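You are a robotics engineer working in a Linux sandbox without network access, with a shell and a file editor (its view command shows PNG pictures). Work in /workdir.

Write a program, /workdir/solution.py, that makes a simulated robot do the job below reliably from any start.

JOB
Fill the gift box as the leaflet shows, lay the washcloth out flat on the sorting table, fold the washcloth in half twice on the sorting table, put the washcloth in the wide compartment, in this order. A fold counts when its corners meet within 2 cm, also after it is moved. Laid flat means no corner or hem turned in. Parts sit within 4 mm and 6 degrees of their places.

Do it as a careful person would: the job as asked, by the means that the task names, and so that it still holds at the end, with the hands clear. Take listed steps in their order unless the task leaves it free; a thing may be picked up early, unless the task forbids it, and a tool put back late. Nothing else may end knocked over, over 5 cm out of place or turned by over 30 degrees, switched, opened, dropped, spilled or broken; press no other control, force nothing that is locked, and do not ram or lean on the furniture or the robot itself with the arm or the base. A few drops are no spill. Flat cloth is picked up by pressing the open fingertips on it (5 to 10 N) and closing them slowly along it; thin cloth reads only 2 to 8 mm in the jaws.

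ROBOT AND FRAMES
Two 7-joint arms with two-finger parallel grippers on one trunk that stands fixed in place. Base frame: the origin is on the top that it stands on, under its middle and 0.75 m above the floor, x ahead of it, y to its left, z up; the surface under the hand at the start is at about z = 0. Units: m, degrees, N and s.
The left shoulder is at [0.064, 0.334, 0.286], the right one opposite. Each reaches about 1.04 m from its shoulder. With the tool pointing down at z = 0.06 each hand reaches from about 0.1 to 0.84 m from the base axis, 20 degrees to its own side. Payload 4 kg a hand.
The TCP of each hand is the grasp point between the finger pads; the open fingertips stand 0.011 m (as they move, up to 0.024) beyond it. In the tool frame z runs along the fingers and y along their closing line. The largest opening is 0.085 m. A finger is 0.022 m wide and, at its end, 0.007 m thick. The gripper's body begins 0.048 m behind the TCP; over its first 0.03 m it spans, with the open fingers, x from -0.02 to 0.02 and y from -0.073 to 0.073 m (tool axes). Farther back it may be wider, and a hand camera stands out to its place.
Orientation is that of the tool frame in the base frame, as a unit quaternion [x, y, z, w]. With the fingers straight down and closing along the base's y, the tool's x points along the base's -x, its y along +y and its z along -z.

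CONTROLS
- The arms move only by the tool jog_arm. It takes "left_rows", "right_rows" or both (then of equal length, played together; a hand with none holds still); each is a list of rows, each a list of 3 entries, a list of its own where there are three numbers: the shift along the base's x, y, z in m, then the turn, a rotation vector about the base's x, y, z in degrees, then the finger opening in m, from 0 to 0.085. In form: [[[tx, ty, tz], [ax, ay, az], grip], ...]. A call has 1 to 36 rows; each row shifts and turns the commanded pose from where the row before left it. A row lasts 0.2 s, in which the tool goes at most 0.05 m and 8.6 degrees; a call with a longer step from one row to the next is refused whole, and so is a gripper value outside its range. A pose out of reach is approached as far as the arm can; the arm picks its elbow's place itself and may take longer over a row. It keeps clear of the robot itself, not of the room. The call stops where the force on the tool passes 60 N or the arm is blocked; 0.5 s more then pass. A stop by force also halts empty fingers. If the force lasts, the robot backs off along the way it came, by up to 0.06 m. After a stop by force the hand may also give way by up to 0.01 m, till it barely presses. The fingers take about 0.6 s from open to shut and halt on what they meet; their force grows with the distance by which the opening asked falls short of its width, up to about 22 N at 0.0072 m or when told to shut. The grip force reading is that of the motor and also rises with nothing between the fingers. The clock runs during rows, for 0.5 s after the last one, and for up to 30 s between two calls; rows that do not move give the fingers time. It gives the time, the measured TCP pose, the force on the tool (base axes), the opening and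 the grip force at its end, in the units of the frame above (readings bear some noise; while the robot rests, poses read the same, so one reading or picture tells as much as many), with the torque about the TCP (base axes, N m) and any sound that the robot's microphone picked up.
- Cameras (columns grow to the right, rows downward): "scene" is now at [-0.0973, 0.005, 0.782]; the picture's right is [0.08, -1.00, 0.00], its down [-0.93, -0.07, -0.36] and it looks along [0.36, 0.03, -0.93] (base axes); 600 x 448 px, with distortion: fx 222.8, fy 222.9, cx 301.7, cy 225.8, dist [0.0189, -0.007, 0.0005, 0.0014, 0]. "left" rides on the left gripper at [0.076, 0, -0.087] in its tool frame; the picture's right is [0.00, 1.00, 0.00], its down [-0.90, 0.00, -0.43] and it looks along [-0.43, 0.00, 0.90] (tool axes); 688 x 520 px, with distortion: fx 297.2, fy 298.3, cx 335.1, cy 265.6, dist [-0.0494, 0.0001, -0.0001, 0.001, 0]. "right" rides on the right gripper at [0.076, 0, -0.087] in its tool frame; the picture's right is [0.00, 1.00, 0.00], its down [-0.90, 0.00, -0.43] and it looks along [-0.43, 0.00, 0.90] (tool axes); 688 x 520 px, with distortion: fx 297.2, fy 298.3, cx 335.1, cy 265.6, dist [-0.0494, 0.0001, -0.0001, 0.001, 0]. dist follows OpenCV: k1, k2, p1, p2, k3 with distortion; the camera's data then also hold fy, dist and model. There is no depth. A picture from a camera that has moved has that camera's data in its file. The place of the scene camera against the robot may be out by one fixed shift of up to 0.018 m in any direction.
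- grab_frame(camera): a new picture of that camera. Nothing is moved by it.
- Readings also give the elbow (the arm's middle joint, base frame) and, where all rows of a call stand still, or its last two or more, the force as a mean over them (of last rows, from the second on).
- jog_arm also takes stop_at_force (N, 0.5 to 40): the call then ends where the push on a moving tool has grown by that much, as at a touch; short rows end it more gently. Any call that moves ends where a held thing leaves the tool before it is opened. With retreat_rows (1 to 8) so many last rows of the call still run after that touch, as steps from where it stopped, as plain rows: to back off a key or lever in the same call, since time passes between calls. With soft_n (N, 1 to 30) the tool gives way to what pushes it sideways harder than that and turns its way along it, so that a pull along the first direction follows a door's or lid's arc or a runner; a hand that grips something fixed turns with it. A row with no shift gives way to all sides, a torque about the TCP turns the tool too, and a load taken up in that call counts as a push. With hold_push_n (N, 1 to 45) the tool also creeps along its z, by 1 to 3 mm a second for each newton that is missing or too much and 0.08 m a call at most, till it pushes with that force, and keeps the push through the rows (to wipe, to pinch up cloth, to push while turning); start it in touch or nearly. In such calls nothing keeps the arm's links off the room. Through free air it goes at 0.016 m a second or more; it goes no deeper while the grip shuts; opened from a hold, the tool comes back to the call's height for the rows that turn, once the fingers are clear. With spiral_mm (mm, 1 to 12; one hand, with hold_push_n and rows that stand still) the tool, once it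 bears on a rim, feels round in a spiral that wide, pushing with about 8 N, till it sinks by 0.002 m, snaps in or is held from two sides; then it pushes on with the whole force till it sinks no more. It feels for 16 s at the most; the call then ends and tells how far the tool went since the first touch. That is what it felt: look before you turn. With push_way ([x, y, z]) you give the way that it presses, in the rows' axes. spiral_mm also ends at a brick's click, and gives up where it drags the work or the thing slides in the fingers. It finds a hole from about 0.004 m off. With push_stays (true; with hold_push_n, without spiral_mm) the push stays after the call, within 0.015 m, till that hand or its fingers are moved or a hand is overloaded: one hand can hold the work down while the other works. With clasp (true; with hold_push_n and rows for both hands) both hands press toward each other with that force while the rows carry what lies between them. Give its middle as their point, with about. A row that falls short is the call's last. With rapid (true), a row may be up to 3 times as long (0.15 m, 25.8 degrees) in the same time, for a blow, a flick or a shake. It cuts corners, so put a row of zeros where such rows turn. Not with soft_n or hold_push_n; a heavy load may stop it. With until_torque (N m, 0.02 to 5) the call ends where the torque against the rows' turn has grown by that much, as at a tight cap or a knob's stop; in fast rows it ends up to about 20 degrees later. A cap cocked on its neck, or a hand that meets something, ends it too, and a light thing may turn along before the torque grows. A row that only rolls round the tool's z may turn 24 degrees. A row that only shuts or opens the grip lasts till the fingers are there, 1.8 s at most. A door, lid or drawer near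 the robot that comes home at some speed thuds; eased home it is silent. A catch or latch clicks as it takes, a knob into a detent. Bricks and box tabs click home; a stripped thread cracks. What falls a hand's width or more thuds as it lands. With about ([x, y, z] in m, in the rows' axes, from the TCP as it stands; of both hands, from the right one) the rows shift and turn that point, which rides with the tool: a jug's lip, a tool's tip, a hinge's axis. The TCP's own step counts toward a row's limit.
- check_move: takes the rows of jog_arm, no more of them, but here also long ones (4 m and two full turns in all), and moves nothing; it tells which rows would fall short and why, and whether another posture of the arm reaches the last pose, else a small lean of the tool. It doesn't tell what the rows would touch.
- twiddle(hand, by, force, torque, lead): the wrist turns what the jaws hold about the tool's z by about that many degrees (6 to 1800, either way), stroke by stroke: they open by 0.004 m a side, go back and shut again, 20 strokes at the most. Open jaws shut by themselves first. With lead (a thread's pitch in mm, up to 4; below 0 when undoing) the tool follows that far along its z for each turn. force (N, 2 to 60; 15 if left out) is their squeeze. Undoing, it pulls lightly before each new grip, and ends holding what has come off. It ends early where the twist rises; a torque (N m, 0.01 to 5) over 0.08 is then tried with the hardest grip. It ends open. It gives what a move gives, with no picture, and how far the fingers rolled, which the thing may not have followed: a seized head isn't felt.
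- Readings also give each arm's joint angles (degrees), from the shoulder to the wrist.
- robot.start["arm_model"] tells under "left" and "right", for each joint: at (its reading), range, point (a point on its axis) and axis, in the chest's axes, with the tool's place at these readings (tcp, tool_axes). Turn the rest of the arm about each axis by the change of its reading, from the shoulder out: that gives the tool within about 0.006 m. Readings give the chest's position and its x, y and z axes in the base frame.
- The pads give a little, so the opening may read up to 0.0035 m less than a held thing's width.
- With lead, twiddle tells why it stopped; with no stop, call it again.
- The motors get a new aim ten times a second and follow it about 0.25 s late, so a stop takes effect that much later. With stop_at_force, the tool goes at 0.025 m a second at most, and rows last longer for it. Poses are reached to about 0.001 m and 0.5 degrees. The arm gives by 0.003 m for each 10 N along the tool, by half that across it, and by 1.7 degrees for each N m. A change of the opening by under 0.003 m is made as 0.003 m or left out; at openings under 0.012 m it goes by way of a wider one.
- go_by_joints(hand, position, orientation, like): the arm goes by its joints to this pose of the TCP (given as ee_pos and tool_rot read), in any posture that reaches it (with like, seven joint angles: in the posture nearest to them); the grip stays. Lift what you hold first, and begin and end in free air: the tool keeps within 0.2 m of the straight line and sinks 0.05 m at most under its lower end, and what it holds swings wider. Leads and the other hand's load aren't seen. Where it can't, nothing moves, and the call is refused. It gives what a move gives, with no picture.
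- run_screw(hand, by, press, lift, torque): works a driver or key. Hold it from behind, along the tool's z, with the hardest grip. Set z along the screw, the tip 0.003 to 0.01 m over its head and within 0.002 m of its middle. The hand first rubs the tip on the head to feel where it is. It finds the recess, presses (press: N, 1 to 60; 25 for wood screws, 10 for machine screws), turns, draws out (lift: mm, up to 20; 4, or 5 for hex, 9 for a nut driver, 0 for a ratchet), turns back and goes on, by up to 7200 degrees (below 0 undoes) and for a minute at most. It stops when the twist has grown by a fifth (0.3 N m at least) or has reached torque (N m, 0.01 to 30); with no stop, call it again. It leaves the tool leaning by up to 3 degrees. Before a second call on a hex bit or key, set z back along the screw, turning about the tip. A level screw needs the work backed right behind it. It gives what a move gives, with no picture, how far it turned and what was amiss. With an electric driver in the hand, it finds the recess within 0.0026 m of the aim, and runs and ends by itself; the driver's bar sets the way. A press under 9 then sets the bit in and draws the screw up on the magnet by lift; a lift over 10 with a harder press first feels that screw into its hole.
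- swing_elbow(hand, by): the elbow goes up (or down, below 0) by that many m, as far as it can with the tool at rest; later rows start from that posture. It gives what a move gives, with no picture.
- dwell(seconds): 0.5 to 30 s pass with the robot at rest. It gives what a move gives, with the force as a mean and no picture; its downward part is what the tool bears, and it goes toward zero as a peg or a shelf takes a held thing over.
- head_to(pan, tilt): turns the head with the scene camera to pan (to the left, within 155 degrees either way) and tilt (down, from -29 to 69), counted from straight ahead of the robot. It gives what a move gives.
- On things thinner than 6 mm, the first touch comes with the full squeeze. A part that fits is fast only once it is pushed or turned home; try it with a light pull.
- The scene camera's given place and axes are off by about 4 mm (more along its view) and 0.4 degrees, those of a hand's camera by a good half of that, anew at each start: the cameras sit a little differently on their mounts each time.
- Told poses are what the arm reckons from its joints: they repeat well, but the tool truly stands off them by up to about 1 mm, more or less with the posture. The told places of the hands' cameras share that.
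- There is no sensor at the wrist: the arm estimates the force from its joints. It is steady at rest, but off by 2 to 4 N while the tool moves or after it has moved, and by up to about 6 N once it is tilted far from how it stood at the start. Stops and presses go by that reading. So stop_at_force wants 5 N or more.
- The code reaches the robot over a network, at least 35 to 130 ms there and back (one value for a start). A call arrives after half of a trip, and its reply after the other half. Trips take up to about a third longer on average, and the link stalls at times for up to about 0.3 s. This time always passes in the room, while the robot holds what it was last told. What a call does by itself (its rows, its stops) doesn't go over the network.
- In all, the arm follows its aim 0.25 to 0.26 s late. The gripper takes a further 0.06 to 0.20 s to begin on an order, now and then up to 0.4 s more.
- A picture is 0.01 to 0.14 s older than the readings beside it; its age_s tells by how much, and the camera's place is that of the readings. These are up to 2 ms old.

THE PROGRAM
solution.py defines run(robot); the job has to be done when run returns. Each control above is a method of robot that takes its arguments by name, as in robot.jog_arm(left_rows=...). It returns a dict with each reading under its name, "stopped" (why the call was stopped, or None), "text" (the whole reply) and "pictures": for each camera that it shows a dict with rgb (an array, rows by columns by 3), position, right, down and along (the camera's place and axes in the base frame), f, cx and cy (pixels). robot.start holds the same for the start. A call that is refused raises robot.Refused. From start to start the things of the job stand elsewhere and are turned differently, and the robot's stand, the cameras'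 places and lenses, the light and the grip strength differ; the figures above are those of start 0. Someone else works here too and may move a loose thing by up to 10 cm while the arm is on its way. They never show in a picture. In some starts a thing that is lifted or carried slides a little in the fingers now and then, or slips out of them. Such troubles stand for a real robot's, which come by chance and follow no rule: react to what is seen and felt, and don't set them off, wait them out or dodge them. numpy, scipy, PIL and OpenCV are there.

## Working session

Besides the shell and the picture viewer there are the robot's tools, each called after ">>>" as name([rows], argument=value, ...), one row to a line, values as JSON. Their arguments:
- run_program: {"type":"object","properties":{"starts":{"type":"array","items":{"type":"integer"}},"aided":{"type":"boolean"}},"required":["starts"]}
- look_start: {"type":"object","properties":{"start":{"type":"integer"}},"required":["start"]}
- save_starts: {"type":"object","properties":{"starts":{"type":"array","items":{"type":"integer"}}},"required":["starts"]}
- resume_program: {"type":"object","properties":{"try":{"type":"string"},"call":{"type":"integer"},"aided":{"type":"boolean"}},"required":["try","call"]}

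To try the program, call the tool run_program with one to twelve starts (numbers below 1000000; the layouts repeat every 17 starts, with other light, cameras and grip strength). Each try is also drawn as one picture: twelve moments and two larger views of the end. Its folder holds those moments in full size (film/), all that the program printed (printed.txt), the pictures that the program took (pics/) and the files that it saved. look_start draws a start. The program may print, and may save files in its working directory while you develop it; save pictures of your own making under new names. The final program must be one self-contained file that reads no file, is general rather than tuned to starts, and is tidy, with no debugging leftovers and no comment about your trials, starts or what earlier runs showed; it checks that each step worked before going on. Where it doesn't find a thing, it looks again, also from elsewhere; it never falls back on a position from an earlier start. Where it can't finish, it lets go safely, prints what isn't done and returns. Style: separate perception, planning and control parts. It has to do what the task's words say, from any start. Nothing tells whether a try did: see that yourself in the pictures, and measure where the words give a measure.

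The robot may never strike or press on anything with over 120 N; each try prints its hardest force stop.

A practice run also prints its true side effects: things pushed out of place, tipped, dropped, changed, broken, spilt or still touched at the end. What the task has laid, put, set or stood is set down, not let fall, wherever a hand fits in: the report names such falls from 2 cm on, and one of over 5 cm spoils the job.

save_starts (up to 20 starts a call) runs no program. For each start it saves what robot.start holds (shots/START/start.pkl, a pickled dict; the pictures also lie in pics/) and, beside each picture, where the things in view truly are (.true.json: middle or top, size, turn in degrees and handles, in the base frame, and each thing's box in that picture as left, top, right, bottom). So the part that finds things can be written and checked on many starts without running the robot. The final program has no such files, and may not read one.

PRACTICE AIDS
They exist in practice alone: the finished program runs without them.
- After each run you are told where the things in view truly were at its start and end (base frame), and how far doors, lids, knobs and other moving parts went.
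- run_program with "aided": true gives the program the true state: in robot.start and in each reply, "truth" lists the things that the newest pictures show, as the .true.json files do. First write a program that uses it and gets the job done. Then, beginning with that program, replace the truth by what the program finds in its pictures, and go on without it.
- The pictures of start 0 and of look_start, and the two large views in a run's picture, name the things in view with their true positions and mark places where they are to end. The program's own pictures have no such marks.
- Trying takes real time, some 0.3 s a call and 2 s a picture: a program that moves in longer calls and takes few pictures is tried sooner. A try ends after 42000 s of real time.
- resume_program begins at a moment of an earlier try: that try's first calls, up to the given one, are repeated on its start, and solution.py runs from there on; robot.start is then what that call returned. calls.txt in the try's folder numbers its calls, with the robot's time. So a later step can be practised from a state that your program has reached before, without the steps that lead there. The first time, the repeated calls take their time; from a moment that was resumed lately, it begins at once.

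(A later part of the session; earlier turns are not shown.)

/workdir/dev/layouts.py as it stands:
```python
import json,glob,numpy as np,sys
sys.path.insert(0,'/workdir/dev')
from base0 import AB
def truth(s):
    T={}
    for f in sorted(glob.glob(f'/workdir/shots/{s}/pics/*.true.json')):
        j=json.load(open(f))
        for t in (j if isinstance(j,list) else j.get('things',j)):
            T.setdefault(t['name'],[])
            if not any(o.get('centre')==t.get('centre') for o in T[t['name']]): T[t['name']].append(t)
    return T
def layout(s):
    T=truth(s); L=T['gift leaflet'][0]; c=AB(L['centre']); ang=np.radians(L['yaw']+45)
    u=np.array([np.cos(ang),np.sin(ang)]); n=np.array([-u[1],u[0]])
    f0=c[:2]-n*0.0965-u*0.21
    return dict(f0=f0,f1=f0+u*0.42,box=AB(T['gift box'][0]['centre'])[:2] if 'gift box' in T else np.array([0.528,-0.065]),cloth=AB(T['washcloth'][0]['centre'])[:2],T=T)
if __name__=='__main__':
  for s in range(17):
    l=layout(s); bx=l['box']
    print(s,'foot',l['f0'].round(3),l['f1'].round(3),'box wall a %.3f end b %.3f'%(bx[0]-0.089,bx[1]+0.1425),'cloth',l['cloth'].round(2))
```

```bash
cd /workdir; ls; wc -l src/*.py; ls runs | tail -5; cat tmp/lay17.py
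```

```text
dev
pics
runs
shots
solution.py
src
start0
tmp
    44 src/a_head.py
   158 src/b_geometry.py
   197 src/c_control.py
   118 src/d_view.py
   151 src/e_shapes.py
   178 src/f_parts.py
   163 src/h_cloth_seen.py
   166 src/j_room.py
   144 src/k_box_plan.py
   347 src/k_cloth_plan.py
   131 src/n_worker.py
   200 src/o_box_job.py
   394 src/p_cloth_job.py
    78 src/y_debug.py
    19 src/z_main.py
  2488 total
090_start125
091_start130
092_start127
093_start125
094_start130
import sys,re,pickle,collections; sys.path.insert(0,'/workdir'); sys.path.insert(0,'/workdir/dev')
import solution; from solution import *
from layouts import truth
def room_of(s):
    T=truth(s); room=Room(); L=T['gift leaflet'][0]
    room.leaflet=Frame(at_height(L['centre'],0)-unit(L['yaw']+90)*0.0965,L['yaw'])
    B=T['gift box'][0] if 'gift box' in T else dict(centre=[0.327,-0.419,0],yaw=-45)
    room.box=Frame(at_height(B['centre'],0),B['yaw'])
    u,v,_=room.leaflet.to_local(SHOULDER['right']); by=min(0.038,v+POST_RADIUS+CLOTH_SIDE+0.052)
    if by>=0.008: room.leaflet=room.leaflet.moved([0,by,0])
    return room,by
def footb(room,a):
    o,u=np.array(ab(room.leaflet.origin)),np.array(ab(unit(room.leaflet.yaw)*100))
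    return o[1]+(a-o[0])*u[1]/u[0]
if __name__=='__main__':
  solution.print=lambda *a:None
  for s in range(17):
    room,by=room_of(s); sp=plan_spread(room); st=plan_strip(room,sp); lane=plan_lane(room)
    out=''
    for off in ((0,0),(-0.02,0.01),(0.025,0)):
        lower={h:st.at(side*CLOTH_SIDE/2+off[0],-side*off[1]) for h,side in SIDE.items()}
        for h,l in first_fold_landings(lower,st).items():
            try: p=l.approach(room,h); q=l.release(room,h); out+=' %.0f/%.0f'%(max(np.linalg.norm(x.lean) for x in p),np.linalg.norm(q[0].lean))
            except Failed: out+=' FAIL'
        try: pn=plan_second_fold(room,st.at(0.135+off[0],0.068),st.yaw); out+=' L%.0f'%np.linalg.norm(pn[0].lean) if pn else ' sl%.0f'%(1e3*span(*[p.p for p in plan_slide(room,Frame(st.at(off[0],0.068),st.yaw),st.at(0.135+off[0],0.068))[::5]]))
        except Failed: out+=' FAIL2'
        try: pn,ps,_=plan_stow(room,Frame(st.at(0.033+off[0],0.068),st.yaw),(0.14,0.135)); out+=' S'
        except Failed: out+=' FAIL3'
        out+=' |'
    print(s,'sp',ab(sp.origin)[:2],round(sp.yaw+45),'st',ab(st.origin)[:2],out)
```

```bash
cd /workdir; cat src/a_head.py src/b_geometry.py src/c_control.py
```

```text
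"""Fill the gift box as its leaflet shows, then flatten, fold and pack the washcloth.

Parts: geometry, control (Arms), perception (views, box, parts, leaflet, cloth), planning
(Room and the plan_* functions) and the job itself. Units are metres, degrees and newtons.
"""
import copy
import itertools
import math
from contextlib import suppress
from dataclasses import dataclass, replace
from functools import cached_property, lru_cache

import cv2
import numpy as np
from scipy import ndimage
from scipy.optimize import least_squares, linear_sum_assignment
from scipy.spatial.transform import Rotation

HANDS = ("left", "right")
OTHER = {"left": "right", "right": "left"}

# The robot's own build.
SHOULDER = {"left": np.array([0.06, 0.33, 0.286]), "right": np.array([0.06, -0.33, 0.286])}
UPPER_ARM, FOREARM, WRIST_TO_TCP = 0.4208, 0.3143, 0.3095
POST_RADIUS = 0.046
WIDE_OPEN = 0.085
CAMERA_OFFSET, CAMERA_HEIGHT = 0.076, 0.087

# The things of the job.
BOX_HALF = np.array([0.089, 0.1425])
BOX_FLOOR, BOX_RIM, BOX_WALL = 0.010, 0.056, 0.003
DIVIDER, WIDE_MIDDLE, NARROW_MIDDLE = -0.034, 0.0535, -0.0875
BOARD_TOP = 0.006
LONG_STRIP, SHORT_STRIP, STRIP_HEIGHT, STRIP_THICKNESS = 0.170, 0.102, 0.04, 0.003
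HOLDER_FLOOR, SLOT_OFFSET = 0.008, 0.029
JAR_RADIUS, JAR_HEIGHT, LID_RADIUS = 0.0225, 0.067, 0.0185
LEAFLET_HALF_WIDTH, LEAFLET_DEPTH, LEAFLET_RIDGE, LEAFLET_HEIGHT = 0.21, 0.193, 0.157, 0.265
CLOTH_SIDE = 0.264


class Failed(Exception):
    """A step did not work out; the text says which."""


# ======================================================================================
# Geometry
# ======================================================================================

UP = np.array([0.0, 0.0, 1.0])


def unit(angle):
    """Level unit vector at a bearing."""
    return np.array([math.cos(math.radians(angle)), math.sin(math.radians(angle)), 0.0])


def bearing(vector):
    return math.degrees(math.atan2(vector[1], vector[0]))


def wrap(angle, period=360.0):
    return (angle + period / 2) % period - period / 2


def at_height(point, z):
    return np.array([point[0], point[1], z])


def span(a, b):
    """Level distance between two points."""
    return math.hypot(a[0] - b[0], a[1] - b[1])


def crossing(a, along_a, b, along_b):
    """Where two level lines meet."""
    return a + along_a * np.cross(b - a, along_b)[2] / (np.cross(along_a, along_b)[2] or 1e-9)


@dataclass
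class Frame:
    """A frame with u along its yaw, v to the left of that and z up.

    `lean` is a level vector: the way its z leans, as long as the angle.
    """
    origin: np.ndarray
    yaw: float
    lean: np.ndarray = (0.0, 0.0, 0.0)

    @property
    def tilt(self):
        return math.hypot(*self.lean)

    @property
    def axes(self):
        level = np.array([unit(self.yaw), unit(self.yaw + 90), UP])
        if not self.tilt:
            return level
        return Rotation.from_rotvec(np.cross(UP, self.lean), degrees=True).apply(level)

    def moved(self, shift, turn=0.0, pitch=0.0, roll=0.0):
        """Shifted along its own axes, turned, and leant toward its u and its v."""
        return Frame(self.to_base(shift), self.yaw + turn,
                     self.lean + pitch * unit(self.yaw) + roll * unit(self.yaw + 90))

    def carried(self, old, new):
        """Where this frame gets to when what it stands on goes from `old` to `new`."""
        return Frame(new.to_base(old.to_local(self.origin)), self.yaw + new.yaw - old.yaw, self.lean)

    def at(self, u, v, z=0.0):
        return self.to_base(np.array([u, v, z]))

    def to_base(self, points):
        return self.origin + np.asarray(points) @ self.axes

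    def to_local(self, points):
        return (np.asarray(points) - self.origin) @ self.axes.T


def finger_length(opening):
    """How far the fingertips stand beyond the TCP."""
    return 0.024 - 0.013 * (opening / WIDE_OPEN) ** 2


@dataclass
class Pose:
    """A hand that points down, turned by `yaw` and then leant, with its opening.

    The camera sits on the side opposite to `yaw` and the fingers close square to it.
    `lean` is a level vector: the way the fingers point, as long as their angle.
    """
    p: np.ndarray
    yaw: float
    lean: np.ndarray = (0.0, 0.0, 0.0)
    grip: float = 0.0

    @property
    def rot(self):
        tilt = Rotation.from_rotvec(np.cross(self.lean, UP), degrees=True)
        turn = Rotation.from_euler("z", self.yaw, degrees=True)
        return (tilt * turn).as_matrix() @ np.diag([-1.0, 1.0, -1.0])

    @property
    def tip(self):
        return self.p + self.rot[:, 2] * finger_length(self.grip)

    @classmethod
    def from_tip(cls, tip, yaw, lean=(0.0, 0.0, 0.0), grip=0.0):
        pose = cls(np.asarray(tip, float), yaw, np.asarray(lean, float), grip)
        return pose.shifted(-pose.rot[:, 2] * finger_length(grip))

    @classmethod
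    def from_rotation(cls, p, rot, near_yaw, grip):
        way = rot[:, 2]
        lean = unit(bearing(way)) * math.degrees(math.acos(np.clip(-way[2], -1, 1)))
        upright = Rotation.from_rotvec(np.cross(UP, lean), degrees=True).apply(rot[:, 0])
        return cls(np.array(p, float), near_yaw + wrap(bearing(-upright) - near_yaw), lean, grip)

    def shifted(self, by):
        return replace(self, p=self.p + by)

    def raised(self, by):
        return self.shifted(UP * by)

    def opened(self, grip):
        return replace(self, grip=grip)

    def blend(self, other, share):
        def mix(a, b):
            return (1 - share) * np.asarray(a) + share * np.asarray(b)
        return Pose(mix(self.p, other.p), float(mix(self.yaw, other.yaw)),
                    mix(self.lean, other.lean), other.grip)


def turn_between(a, b):
    return Rotation.from_matrix(b.rot @ a.rot.T).as_rotvec(degrees=True)


def wrist_of(pose):
    return pose.p - WRIST_TO_TCP * pose.rot[:, 2]


def highest_elbow(hand, pose):
    arm = wrist_of(pose) - SHOULDER[hand]
    length = np.linalg.norm(arm)
    along = arm / length
    across = UP - along * along[2]
    part = min(UPPER_ARM, (length ** 2 + UPPER_ARM ** 2 - FOREARM ** 2) / (2 * length))
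    return (SHOULDER[hand] + along * part
            + across / np.linalg.norm(across) * math.sqrt(UPPER_ARM ** 2 - part ** 2))


def wrist_bearing(hand, pose):
    """Bearing of the wrist from the shoulder; the yaw has one turn of travel from there."""
    return bearing(wrist_of(pose) - SHOULDER[hand])


def wound(hand, pose):
    """The same pose with its yaw counted within the travel of the last joint."""
    start = wrist_bearing(hand, pose)
    return replace(pose, yaw=start + (pose.yaw - start) % 360)


# ======================================================================================
# Control
# ======================================================================================

class Stopped(Failed):
    """A move ended before its goal."""


class Arms:
    """Moves the hands through poses and keeps the latest readings."""

    ROWS_PER_CALL = 36
    TURN_PER_ROW = 8.0
    ARRIVED = 0.02
    THINNEST = 0.0013

    def __init__(self, robot):
        self.robot = robot
        self.reading = robot.start
        self.mount = {camera: np.zeros(6) for camera in (*HANDS, "scene")}
        self.cast = {camera: np.ones(3) for camera in (*HANDS, "scene")}
        self.grip = {hand: min(self.opening(hand), WIDE_OPEN) for hand in HANDS}
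        self.yaw = dict.fromkeys(HANDS, 0.0)
        self.yaw = {hand: wound(hand, self.pose(hand)).yaw for hand in HANDS}
        self.aim = {hand: self.pose(hand) for hand in HANDS}

    def pose(self, hand):
        rot = Rotation.from_quat(self.reading[hand + "_tool_rot"]).as_matrix()
        return Pose.from_rotation(self.reading[hand + "_ee_pos"], rot, self.yaw[hand],
                                  self.grip[hand])

    def commanded(self, hand):
        """Where the next rows start: the last aim, unless the hand is plainly somewhere else."""
        aim, now = self.aim[hand], self.pose(hand)
        near = math.dist(aim.p, now.p) < 0.0012 and np.linalg.norm(turn_between(aim, now)) < 0.7
        return aim.opened(now.grip) if near else now

    def opening(self, hand):
        return self.reading[hand + "_opening"]

    def force(self, hand):
        return np.array(self.reading[hand + "_ft_force"])

    def grips_something(self, hand):
        return self.grip[hand] == 0 and self.opening(hand) > self.THINNEST

    def tips_apart(self):
        return np.linalg.norm(self.pose("left").tip - self.pose("right").tip)

    def _call(self, control, **arguments):
        try:
            return getattr(self.robot, control)(**arguments)
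        except self.robot.Refused as refusal:
            raise Failed(f"{control} was refused: {refusal}") from refusal

    def look(self, camera):
        reply = self._call("grab_frame", camera=camera)
        log_picture(self, camera, reply) #DBG
        view = View(reply["pictures"][camera], self.cast[camera], self.reading.get(camera + "_opening"))
        return view.remounted(self.mount[camera])

    def wait(self, seconds):
        self.reading = self._call("dwell", seconds=seconds)

    def _steps(self, paths, step):
        """Cut the hands' paths, played leg by leg together, into poses one row apart."""
        steps = {hand: [self.commanded(hand)] for hand in paths}
        for leg in zip(*paths.values()):
            starts = [poses[-1] for poses in steps.values()]
            count = max(math.ceil(max(
                np.linalg.norm(b.p - a.p) / step, 1e-6,
                math.hypot(abs(b.yaw - a.yaw) + 0.1 * np.linalg.norm(np.subtract(b.lean, a.lean)),
                           np.linalg.norm(np.subtract(b.lean, a.lean))) / self.TURN_PER_ROW))
                for a, b in zip(starts, leg))
            for poses, a, b in zip(steps.values(), starts, leg):
                poses += [a.blend(b, (k + 1) / count) for k in range(count)]
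        return steps

    @staticmethod
    def _rows(poses):
        return [[(b.p - a.p).tolist(), turn_between(a, b).tolist(), float(b.grip)]
                for a, b in zip(poses, poses[1:])]

    def _play(self, steps, **options):
        """One call. Returns why it ended early, or None."""
        rows = {hand + "_rows": self._rows(poses) for hand, poses in steps.items()}
        self.reading = self._call("jog_arm", **rows, **options)
        trouble = self.reading["stopped"]
        for hand, poses in steps.items():
            now = self.pose(hand)
            nearest = min(poses[::-1], key=lambda q: np.linalg.norm(q.p - now.p)
                          + 0.002 * abs(wrap(q.yaw - now.yaw)))
            self.yaw[hand] = nearest.yaw
            self.aim[hand] = self.pose(hand) if trouble else poses[-1]
            self.grip[hand] = nearest.grip if trouble else poses[-1].grip
            slack = 0.3 if "out of reach" in self.reading["text"] else 1.0
            if not trouble and (np.linalg.norm(poses[-1].p - now.p) > self.ARRIVED * slack
                                or np.linalg.norm(turn_between(now, poses[-1])) > 12 * slack):
                trouble = f"the {hand} arm fell short"
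        log_jog(self, steps, trouble) #DBG
        return trouble

    def move(self, paths, step=0.045, **options):
        """Follow `paths` ({hand: [poses]}) at `step` metres a row; raises Stopped."""
        steps = self._steps(paths, step)
        for first in range(0, len(next(iter(steps.values()))) - 1, self.ROWS_PER_CALL):
            trouble = self._play({hand: poses[first:first + self.ROWS_PER_CALL + 1]
                                  for hand, poses in steps.items()}, **options)
            if trouble:
                raise Stopped(trouble)

    def carry(self, paths, step):
        """Like move; arms that get in each other's way make for the goal again with raised elbows."""
        for hand in paths:
            self.raise_elbow(hand)
        try:
            self.move(paths, step)
        except Stopped:
            if self.reading["stopped"]:
                raise
            for hand in paths:
                self.raise_elbow(hand)
            self.move({hand: path[-1:] for hand, path in paths.items()}, step)

    def go(self, hand, *poses, step=0.045, **options):
        self.move({hand: list(poses)}, step, **options)

    def probe(self, goals, force=5.0, step=0.02):
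        """Creep toward `goals` ({hand: pose}); True if a hand met resistance on the way."""
        return self._feel({hand: [goal] for hand, goal in goals.items()}, force, step)

    def creep(self, hand, poses, force, step=0.02):
        """Like probe, for one hand along several poses."""
        return self._feel({hand: poses}, force, step)

    def _feel(self, paths, force, step):
        try:
            self.move(paths, step, stop_at_force=force)
        except Stopped:
            if not self.reading["stopped"]:
                raise
            return True
        return False

    def trim(self, hand):
        """Make up for what the hand lags behind its aim, sideways and in yaw."""
        aim, now = self.commanded(hand), self.pose(hand)
        self.go(hand, replace(aim, p=aim.p + at_height(aim.p - now.p, 0), yaw=2 * aim.yaw - now.yaw))
        self.aim[hand] = aim
        print("   trim", np.round(ab((aim.p - now.p) * 1e3), 1), "%.2f" % (aim.yaw - now.yaw), "->", np.round(ab((aim.p - self.pose(hand).p) * 1e3), 1), "%.2f" % (aim.yaw - self.pose(hand).yaw)) #DBG

    def press(self, hand, poses, force):
        """Play `poses`, one to a row, while the hand bears on what is under it."""
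        now = self.pose(hand)
        poses = [pose.shifted(now.p - poses[0].p) for pose in poses]
        rows = [[(b.tip - a.tip).tolist(), [0.0, 0.0, 0.0], float(b.grip)]
                for a, b in zip(poses[:1] * 2 + poses, poses[:1] + poses)]
        self.reading = self._call("jog_arm", **{hand + "_rows": rows}, hold_push_n=force)
        self.grip[hand] = poses[-1].grip

    def raise_elbow(self, hand):
        """The elbow drifts over many moves, which would run the shoulder into its stop."""
        drift = math.dist(self.reading[hand + "_elbow"], highest_elbow(hand, self.pose(hand)))
        if drift > 0.08:
            before = self.reading[hand + "_joint angles"] #DBG
            self.reading = self._call("swing_elbow", hand=hand, by=0.3)
            print("   elbow", hand, "%.3f -> %.3f" % (drift, math.dist(self.reading[hand + "_elbow"], highest_elbow(hand, self.pose(hand)))), before, self.reading[hand + "_joint angles"], ab(self.pose(hand).p)) #DBG

    def unwind(self, hand, pose):
        """Go to `pose` by the joints if the arm has rolled over; only for hands in free air."""
        there = math.dist(self.pose(hand).p, pose.p) < self.ARRIVED
        if there and abs(self.reading[hand + "_joint angles"][2]) < 45:
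            return
        sign, way = (1 if hand == "right" else -1), wrist_bearing(hand, pose)
        print("   unwind", hand, self.reading[hand + "_joint angles"]) #DBG
        self.reading = self._call("go_by_joints", hand=hand, position=pose.p.tolist(),
                                  orientation=Rotation.from_matrix(pose.rot).as_quat().tolist(),
                                  like=[sign * way, 18, 0, 93, 0, 71, sign * (pose.yaw - way - 180)])
        print("   ->", self.reading[hand + "_joint angles"]) #DBG
        self.yaw[hand] = pose.yaw
        self.aim[hand] = self.pose(hand)

    def set_grip(self, hand, opening):
        self.go(hand, self.commanded(hand).opened(opening))

    def can_follow(self, paths):
        """Ask the robot whether the paths are in reach and clear of its own body."""
        steps = self._steps(paths, 0.045)
        count = len(next(iter(steps.values()))) - 1
        picks = np.unique(np.linspace(0, count, min(count, 24) + 1).round().astype(int))
        rows = {hand + "_rows": self._rows([poses[k] for k in picks])
                for hand, poses in steps.items()}
        text = self._call("check_move", **rows)["text"]
        if "every row is in reach" not in text: print("   check:", text[:260]) #DBG
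        return "every row is in reach" in text
```

```bash
cd /workdir; cat src/d_view.py src/e_shapes.py src/f_parts.py
```

```text
# ======================================================================================
# Perception: cameras and colours
# ======================================================================================

class View:
    """A picture with its camera and, for a hand's camera, the opening of the fingers before it."""

    def __init__(self, picture, cast=np.ones(3), opening=WIDE_OPEN):
        self.rgb, self.cast, self.opening = np.asarray(picture["rgb"]), cast, opening
        self.position = np.array(picture["position"], float)
        axes = np.array([picture[key] for key in ("right", "down", "along")], float)
        self.axes = Rotation.from_matrix(axes).as_matrix()
        self.matrix = np.array([[picture["f"], 0, picture["cx"]],
                                [0, picture.get("fy", picture["f"]), picture["cy"]], [0, 0, 1]])
        self.dist = np.array(picture.get("dist", np.zeros(5)), float)

    def remounted(self, error):
        """This view with its camera shifted (m) and turned (rad) in its own axes."""
        view = copy.copy(self)
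        view.position = self.position + error[:3] @ self.axes
        view.axes = Rotation.from_rotvec(error[3:]).as_matrix().T @ self.axes
        return view

    def project(self, points):
        local = (np.asarray(points) - self.position) @ self.axes.T
        depth = np.maximum(local[..., 2], 1e-4)
        x, y = local[..., 0] / depth, local[..., 1] / depth
        k1, k2, p1, p2 = self.dist[:4]
        r2 = np.minimum(x * x + y * y, 4.0)
        k = 1 + k1 * r2 + k2 * r2 * r2
        x, y = (x * k + 2 * p1 * x * y + p2 * (r2 + 2 * x * x),
                y * k + p1 * (r2 + 2 * y * y) + 2 * p2 * x * y)
        pixels = np.stack([x, y], -1) * np.diag(self.matrix)[:2] + self.matrix[:2, 2]
        return np.clip(pixels, -1e4, 1e4)

    def rays(self, pixels):
        flat = cv2.undistortPoints(np.array(pixels, float).reshape(-1, 1, 2), self.matrix, self.dist)
        return np.column_stack([flat.reshape(-1, 2), np.ones(len(flat))]) @ self.axes

    def on_level(self, pixels, z):
        """Where the pixels' rays meet the level at height z."""
        rays = self.rays(pixels)
        return self.position + rays * (z - self.position[2]) / rays[:, 2:]

    @cached_property
    def log_rgb(self):
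        return np.log(cv2.GaussianBlur(self.rgb.astype(np.float32), (0, 0), 0.7) + 4)

    @cached_property
    def magenta(self):
        """Red and blue against green: little changed by shadow or by warm or cold light."""
        return self.log_rgb @ np.float32([1, -2, 1])

    @cached_property
    def past_fingers(self):
        """The part of the picture that the fingers leave free."""
        rows, columns = np.indices(self.rgb.shape[:2])
        if self.opening is None:
            return rows >= 0
        x = (columns - self.matrix[0, 2]) / self.matrix[0, 0]
        y = (rows - self.matrix[1, 2]) / self.matrix[1, 1]
        if self.opening < 0.014:
            return y < np.maximum(0.11, 0.5 * abs(x))
        return (y < 0.11) | ((abs(x) < 0.3) & (y < 0.58))

    @cached_property
    def white(self):
        """The darkest channel, as a share of what is bright in the picture."""
        darkest = cv2.GaussianBlur(self.rgb.astype(np.float32), (0, 0), 0.6).min(2)
        return darkest / np.percentile(darkest, 95)

    @cached_property
    def hsv(self):
        """Hue (degrees), saturation and value, freed of the camera's colour cast."""
        neutral = cv2.GaussianBlur(self.rgb.astype(np.float32), (0, 0), 0.7) / (255 * self.cast)
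        return cv2.cvtColor(neutral.astype(np.float32), cv2.COLOR_RGB2HSV)

    @cached_property
    def brown(self):
        """Red against green, which tells card from wood; dulled where a jar's colour shows."""
        red = cv2.GaussianBlur(self.log_rgb @ np.float32([1, -1, 0]), (0, 0), 0.7)
        red -= math.log(self.cast[0] / self.cast[1])
        gaudy = (self.hsv[..., 1] > 0.68) | (abs(wrap(self.hsv[..., 0] - 40)) > 35) | (red > 0.45)
        gaudy = cv2.morphologyEx(gaudy.astype(np.uint8), cv2.MORPH_OPEN, np.ones((5, 5)))
        return np.where(cv2.dilate(gaudy, np.ones((5, 5))), 0.12, np.clip(red, 0.08, 0.32))

    @staticmethod
    def at_pixels(image, pixels):
        """Values of `image` at pixels; 0 outside."""
        flat = np.reshape(pixels, (-1, pixels.shape[-2], 2)).astype(np.float32)
        values = cv2.remap(np.asarray(image, np.float32), flat, None, cv2.INTER_LINEAR)
        return values.reshape(pixels.shape[:-1] + image.shape[2:])

    def sample(self, image, points):
        """Values of `image`, which is as large as the picture, at points in the room."""
        return self.at_pixels(image, self.project(points))


class Grid:
    """A raster on a level of the room, for pictures seen from straight above."""

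    def __init__(self, frame, u_range, v_range, cell):
        self.frame, self.cell = frame, cell
        self.u, self.v = np.arange(*u_range, cell), np.arange(*v_range, cell)

    def points(self, z):
        u, v = np.meshgrid(self.u, self.v)
        return self.frame.to_base(np.stack([u, v, np.full_like(u, z)], -1))

    def to_base(self, cells, z=0.0):
        """Points in the room for (column, row) pairs."""
        local = np.asarray(cells, float) * self.cell + [self.u[0], self.v[0]]
        return self.frame.to_base(np.concatenate([local, np.full_like(local[..., :1], z)], -1))

    def to_cells(self, points):
        return (self.frame.to_local(points)[..., :2] - [self.u[0], self.v[0]]) / self.cell


# ======================================================================================
# Perception: things of known shape
# ======================================================================================

def search(view, image, marks, centre, reach, yaws, cell=0.003):
    """Frame near `centre` at which `image` best agrees with `marks`, rows of u, v, z, weight."""
    rim = math.ceil(np.linalg.norm(marks[:, :2], axis=1).max() / cell) + 1
    count = 2 * round(reach / cell) + 1
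    bounds = np.array([-(count // 2 + rim), count // 2 + rim + 0.5]) * cell
    grid = Grid(Frame(at_height(centre, 0), 0), bounds, bounds, cell)
    levels = {z: view.sample(image, grid.points(z)) for z in set(marks[:, 2])}
    best = (-np.inf, None)
    for yaw in yaws:
        offsets = (marks[:, :2] @ Frame(None, yaw).axes[:2, :2] / cell).round().astype(int) + rim
        score = sum(weight * levels[z][row:row + count, column:column + count]
                    for (column, row), (z, weight) in zip(offsets, marks[:, 2:].astype(float)))
        if score.max() > best[0]:
            row, column = np.unravel_index(score.argmax(), score.shape)
            best = score.max(), Frame(grid.to_base([column + rim, row + rim]), float(yaw))
    return best[1]


class Edges:
    """Straight borders of a thing in its own frame, cut into short pieces."""

    def __init__(self, borders, piece=0.016):
        """`borders` holds start, end and the side on which the picture's values are higher."""
        points, inward = [], []
        for start, end, side in borders:
            count = max(1, round(math.dist(start, end) / piece))
            points += list(np.linspace(start, end, count * 9).reshape(count, 9, 3))
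            inward += [side] * count
        self.points, self.inward = np.array(points), np.array(inward, float)

    def marks(self, gap):
        """Marks for `search`: on the thing and beside it, `gap` from each piece."""
        return np.concatenate([
            np.column_stack([(self.points[:, 4] + sign * gap * self.inward).round(3),
                             np.full(len(self.points), sign)]) for sign in (1, -1)])

    def sight(self, view, image, frame, reach, contrast):
        """Which pieces show within `reach` metres of their places, their pixels and normals."""
        points = frame.to_base(self.points)
        pixels = view.project(points)
        along = pixels[:, -1] - pixels[:, 0]
        normal = along[:, ::-1] * [1, -1] / (np.linalg.norm(along, axis=1)[:, None] + 1e-9)
        inward = view.project(points[:, 4] + 0.001 * self.inward @ frame.axes) - pixels[:, 4]
        normal *= np.sign((normal * inward).sum(1))[:, None]
        most = max(2.0, reach * view.matrix[0, 0] / math.dist(points.mean((0, 1)), view.position))
        steps = np.arange(-most - 1.5, most + 1.6, 0.25)
        across = pixels[:, :, None] + steps[:, None] * normal[:, None, None]
        profiles = view.at_pixels(image, across).mean(1)
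        rise = profiles[:, 8:] - profiles[:, :-8]
        peak = rise[:, 2:-2].argmax(1) + 2
        left, top, right = (rise[np.arange(len(rise)), peak + k] for k in (-2, 0, 2))
        shift = steps[peak + 4] + 0.25 * (right - left) / np.maximum(2 * top - left - right, 1e-9)
        in_view = view.at_pixels(view.past_fingers, across).min((1, 2)) > 0.99
        seen = in_view & (top > contrast) & (top >= np.maximum(left, right))
        return seen, in_view, pixels[:, 4] + shift[:, None] * normal, normal


@dataclass
class Fit:
    """A fitted frame, the error of the camera's mount, and how well the borders agree."""
    frame: Frame
    mount: np.ndarray
    agreement: float
    pieces: int


MOUNT_SPREAD = np.array([0.002, 0.002, 0.005, 0.004, 0.004, 0.004])
LEVEL_PLAY, NO_PLAY = (0.02, 0.02, 0, 5, 0, 0), (0,) * 6


def fit_edges(sights, frame, reaches, contrast, play=LEVEL_PLAY, mount_free=False):
    """Move `frame` till the borders meet those in the pictures; `sights` are (view, image, edges).

    `play` tells how far the frame may be off, in the order of Frame.moved.
    """
    spread = np.r_[play, MOUNT_SPREAD * mount_free]
    free = np.flatnonzero(spread)
    state = np.zeros(len(free))

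    def unpack(state):
        values = np.zeros(len(spread))
        values[free] = state * spread[free]
        return frame.moved(values[:3], *values[3:6]), values[6:]

    def misses(state, found):
        placed, mount = unpack(state)
        return np.concatenate([
            ((view.remounted(mount).project(placed.to_base(edges.points[seen, 4]))
              - pixels[seen]) * normal[seen]).sum(1)
            for (view, _, edges), (seen, _, pixels, normal) in zip(sights, found)])

    for reach in reaches:
        placed, mount = unpack(state)
        found = [edges.sight(view.remounted(mount), image, placed, reach, contrast)
                 for view, image, edges in sights]
        slack = 0.5 + 100 * reach
        state = least_squares(lambda state: np.r_[misses(state, found) / slack, 0.5 * state], state,
                              loss="cauchy").x
    agreeing = int((abs(misses(state, found)) < 1.2).sum())
    DBG["misses"] = misses(state, found); DBG["found"] = found #DBG
    return Fit(*unpack(state), agreeing / max(1, sum(row[1].sum() for row in found)), agreeing)


def box_walls():
    """Middle lines of the walls' tops, short of the corners, with their normals."""
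    u, v = BOX_HALF - BOX_WALL / 2
    return ([((x, 0.006 - v, BOX_RIM), (x, v - 0.006, BOX_RIM), unit(0)) for x in (-u, u)]
            + [((0.006 - u, y, BOX_RIM), (u - 0.006, y, BOX_RIM), unit(90)) for y in (-v, DIVIDER, v)])


RIM = Edges([(start - side * BOX_WALL / 2, end - side * BOX_WALL / 2, side)
             for start, end, normal in box_walls() for side in (normal, -normal)])


def spot_box(view, centre):
    """The box anywhere around `centre`, by the thin white lines of its rim; None if not there."""
    lines = cv2.morphologyEx(view.log_rgb.min(2), cv2.MORPH_TOPHAT, np.ones((7, 7)))
    lines = cv2.GaussianBlur(np.minimum(lines, 0.25) * view.past_fingers, (0, 0), 1.5)
    marks = np.array([(*point, 1) for start, end, _ in box_walls()
                      for point in np.linspace(start, end, round(math.dist(start, end) / 0.015))])
    frame = search(view, lines, marks, centre, 0.25, range(-180, 180, 2))
    return fit_box([view], frame, mount_free=True)


def fit_box(views, frame, play=LEVEL_PLAY, mount_free=False):
    fit = fit_edges([(view, view.white, RIM) for view in views], frame,
                    (0.007, 0.003, 0.0015), 0.03, play, mount_free)
    return fit if fit.agreement > 0.5 and fit.pieces > 25 else None


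FACE_UP = np.array([0, LEAFLET_RIDGE, LEAFLET_HEIGHT]) / math.hypot(LEAFLET_RIDGE, LEAFLET_HEIGHT)
LEAFLET_BORDER = Edges(
    [((0.006 - LEAFLET_HALF_WIDTH, 0, 0), (LEAFLET_HALF_WIDTH - 0.006, 0, 0), unit(90))]
    + [(side * LEAFLET_HALF_WIDTH * unit(0) + 0.01 * FACE_UP,
        side * LEAFLET_HALF_WIDTH * unit(0) + 0.15 * FACE_UP, -side * unit(0)) for side in (-1, 1)])


def spot_leaflet(view, centre, reach=0.22):
    """The leaflet that faces the robot, by the foot and the sides of its white front; or None."""
    pale = cv2.GaussianBlur(view.log_rgb.min(2), (0, 0), 1.5)
    pale = np.clip(pale, *np.percentile(pale[view.past_fingers], (30, 97)))
    pale = (pale - pale.mean()) * view.past_fingers
    frame = search(view, pale, LEAFLET_BORDER.marks(0.005), centre, reach, range(-130, -9, 2), 0.004)
    fit = fit_edges([(view, view.white, LEAFLET_BORDER)], frame, (0.01, 0.004), 0.03)
    return fit if fit.agreement > 0.5 and fit.pieces > 20 else None


# ======================================================================================
# Perception: jars, strips and the leaflet's plan
# ======================================================================================

# Hue, its tolerance and the least saturation of each jar, under white light.
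COLOURS = {"orange": (25, 12, 0.66), "yellow": (49, 11, 0.55), "green": (137, 30, 0.25),
           "blue": (217, 16, 0.36), "purple": (259, 23, 0.22), "pink": (329, 24, 0.2)}
ROUND = np.array([unit(angle) for angle in range(0, 361, 15)])
LID_BORDER = Edges([(LID_RADIUS * a, LID_RADIUS * b, -unit(bearing(a + b)))
                    for a, b in zip(ROUND, ROUND[1:])])
JAR_HULL = np.concatenate([radius * ROUND[1:] - UP * depth for radius, depth in (
    (LID_RADIUS, 0), (JAR_RADIUS, 0.02), (JAR_RADIUS, 0.028), (JAR_RADIUS, JAR_HEIGHT))])


def white_of(view, box):
    """The colour in which this camera shows the white floor of the empty box."""
    floor = Grid(box, (-0.05, 0.05), (0.02, 0.1), 0.005).points(BOX_FLOOR)
    colour = np.median(view.sample(view.rgb, floor).reshape(-1, 3), axis=0)
    return colour / colour.mean()


def colour_mask(hsv, colour, floor=0.05):
    hue, tolerance, saturation = COLOURS[colour]
    return ((abs(wrap(hsv[..., 0] - hue)) < tolerance) & (hsv[..., 1] > saturation)
            & (hsv[..., 2] > floor))


def patches(mask, least):
    """Contours of the patches in `mask` that have at least so many pixels."""
    mask = cv2.morphologyEx(mask.astype(np.uint8), cv2.MORPH_OPEN, np.ones((3, 3)))
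    contours = cv2.findContours(mask, cv2.RETR_EXTERNAL, cv2.CHAIN_APPROX_NONE)[0]
    return [contour[:, 0] for contour in contours if cv2.contourArea(contour) >= least]


def spot_jars(view, colour):
    """Rough places of the patches that have a jar's colour and size, the likeliest first."""
    found = []
    for pixels in patches(colour_mask(view.hsv, colour), 60):
        if view.rays(pixels)[:, 2].max() < -0.2:
            rim = view.on_level(pixels, 0.06)
            area = cv2.contourArea(rim[:, :2].astype(np.float32))
            if 0.0006 < area < 0.0045:
                found.append((abs(area - 0.002), rim.mean(0)))
    return [place for _, place in sorted(found, key=lambda pair: pair[0])]


def outline_jar(views, colour, place):
    """The frame on the lid of the jar near `place`, by its coloured silhouette; or None.

    The lid and the shoulder have to fill the silhouette; label and shadow may hide the rest.
    """
    ways, reaches = ROUND[1:, :2].T, []
    for view in views:
        near = [pixels for pixels in patches(colour_mask(view.hsv, colour), 30)
                if span(view.on_level(pixels.mean(0), 0.05)[0], place) < 0.06]
        if not near:
            return None
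        reaches.append((np.concatenate(near) @ ways).max(0) + 0.8)

    def frame(state):
        return Frame(state[:3], 0.0, at_height(state[3:], 0) * 1000).moved((0, 0, JAR_HEIGHT / 2))

    def misses(state):
        models = [view.project(frame(state).to_base(JAR_HULL)) @ ways for view in views]
        return np.concatenate([np.clip(reach, model[:-len(ways.T)].max(0), model.max(0)) - reach
                               for model, reach in zip(models, reaches)])

    state = guess = np.r_[at_height(place, 0.038), 0, 0]
    for slack in (4, 1):
        state = least_squares(lambda s: np.r_[misses(s), (s - guess)[2:] / [0.004, 0.015, 0.015]],
                              state, loss="cauchy", f_scale=slack, x_scale=0.01).x
    return frame(state) if (abs(misses(state)) < 1.5).mean() > 0.6 else None


def fit_lid(views, colour, lid, play=(0.01, 0.01, 0.005, 0, 15, 15), least=18):
    """The frame on the jar's lid near `lid`, by the lid's rim and the jar's flanks; or None."""
    if lid is None or not all(lid_shows(view, colour, lid) for view in views):
        return None
    sights = []
    for view in views:
        unlike = view.log_rgb - np.median(view.sample(view.log_rgb, lid.to_base(0.01 * ROUND)), axis=0)
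        ways = bearing(lid.to_local(view.position)) + np.r_[-108:-60:12, 60:108:12]
        flanks = Edges([(JAR_RADIUS * unit(way) - UP * 0.021, JAR_RADIUS * unit(way + 12) - UP * 0.021,
                         -unit(way + 6)) for way in ways])
        sights += [(view, -np.sqrt(np.linalg.norm(unlike, axis=2) + 0.3), LID_BORDER),
                   (view, -np.sqrt(2 * unlike.std(2) + 0.3), flanks)]
    fit = fit_edges(sights, lid, (0.004, 0.002, 0.001), 0.02, play)
    DBG["lid_fit"] = fit #DBG
    return fit.frame if fit.pieces > least * len(views) else None


def lid_shows(view, colour, lid):
    coloured = colour_mask(view.hsv, colour) & view.past_fingers
    return view.sample(coloured, lid.to_base(0.012 * ROUND)).mean() > 0.9


def strip_borders(length, seen_from):
    """Top and ends of the strip's face on its +v (1) or -v (-1) side."""
    u, v = length / 2, seen_from * STRIP_THICKNESS / 2
    return Edges([((0.004 - u, v, 0), (u - 0.004, v, 0), -UP)]
                 + [((side * u, v, -0.036), (side * u, v, -0.002), -side * unit(0))
                    for side in (-1, 1)], piece=0.008)


def fit_strip(view, length, strip):
    """The strip near `strip`, with the share of its silhouette that shows as the agreement."""
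    edges = strip_borders(length, np.sign(strip.to_local(view.position)[1]))
    fit = fit_edges([(view, view.brown - 0.2 * view.log_rgb[..., 1], edges)], strip,
                    (0.005, 0.002, 0.001), 0.015)
    return replace(fit, agreement=fit.pieces / len(edges.points))


def spot_strip(view, length, centre, reach, box, least):
    """The frame on top of a strip that stands outside the narrow compartment, or None.

    Brown faces are tried in turn; `least` is the share of its silhouette that has to show.
    """
    u, heights = length / 2, (0.022, 0.032, 0.042)
    marks = np.array([(x, 0, z, 1) for x in np.linspace(0.004 - u, u - 0.004, 12) for z in heights]
                     + [(x, 0, 0.058, -1.5) for x in np.linspace(-u, u, 12)]
                     + [(side * (u + 0.006), 0, z, -3) for side in (-1, 1) for z in heights])
    brown, fits = (view.brown - 0.12) * view.past_fingers, []

    def leave_out(frame, *sides):
        corners = view.project(frame.to_base(list(itertools.product(*sides))))
        cv2.fillConvexPoly(brown, cv2.convexHull(corners.astype(np.int32)), 0.0)

    leave_out(box, (-BOX_HALF[0], BOX_HALF[0]), (-BOX_HALF[1], DIVIDER), (0, BOX_RIM))
    while len(fits) < 5 and not any(fit.agreement > 0.85 for fit in fits):
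        frame = search(view, brown, marks, centre, reach, range(-90, 90, 3), 0.002)
        frame.origin[2] = HOLDER_FLOOR + STRIP_HEIGHT
        fits.append(fit_strip(view, length, frame))
        leave_out(frame, (-u, u), (-0.003, 0.003), (-STRIP_HEIGHT, 0))
    best = max(fits, key=lambda fit: fit.agreement)
    DBG["strip_fit"] = best #DBG
    return best.frame if best.agreement > least else None


def strip_stands(view, length, strip):
    """Whether, seen at a slant, the card's brown ends where the top of `strip` is."""
    side, along = np.sign(strip.to_local(view.position)[1]), np.linspace(-0.45, 0.45, 25) * length
    face, behind = (strip.to_base([(u, side * v, z) for u in along]) for v, z in ((0.002, -0.004), (-0.005, 0)))
    seen = view.sample(view.past_fingers, face) > 0.99
    DBG["stands"] = (seen.sum(), seen.any() and np.median((view.sample(view.brown, face) - view.sample(view.brown, behind))[seen])) #DBG
    return seen.any() and np.median((view.sample(view.brown, face) - view.sample(view.brown, behind))[seen]) > 0.04


def jar_stands(view, colour, lid):
    """Whether the jar's lid shows within the tolerance of `lid`."""
    found = fit_lid([view], colour, lid, (0.01, 0.01, 0, 0, 0, 0), least=10)
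    DBG["stands"] = found and np.round(lid.to_local(found.origin) * 1e3, 1) #DBG
    return found is not None and span(found.origin, lid.origin) < 0.0033


def read_plan(view, leaflet):
    """The colours in the leaflet's view from above: the row at the divider, then the outer one."""
    cell = 0.001
    u, up = np.meshgrid(np.arange(-LEAFLET_HALF_WIDTH, LEAFLET_HALF_WIDTH, cell),
                        np.arange(0, 0.15, cell))
    face = leaflet.to_base(u[..., None] * unit(0) + up[..., None] * FACE_UP)
    hsv = view.sample(view.hsv, face) * view.sample(view.past_fingers, face)[..., None]
    hsv[..., 0] = view.at_pixels(view.hsv[..., 0], view.project(face).round())
    hsv[..., 1] *= 1.25
    discs = {}
    for colour in COLOURS:
        circles = [(cv2.minEnclosingCircle(pixels), cv2.contourArea(pixels))
                   for pixels in patches(colour_mask(hsv, colour), 60)]
        discs[colour] = [np.array(centre) for (centre, radius), area in circles
                         if area > 0.6 * math.pi * radius ** 2]
    for centres in itertools.product(*discs.values()):
        order = sorted(zip(discs, centres), key=lambda pair: -pair[1][1])
        rows = [sorted(row, key=lambda pair: pair[1][0]) for row in (order[:3], order[3:])]
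        places = np.array([[centre for _, centre in row] for row in rows])
        if max(np.ptp(places[..., 0], axis=0).max(), np.ptp(places[..., 1], axis=1).max()) < 5:
            return [[colour for colour, _ in row] for row in rows]
    return None
```

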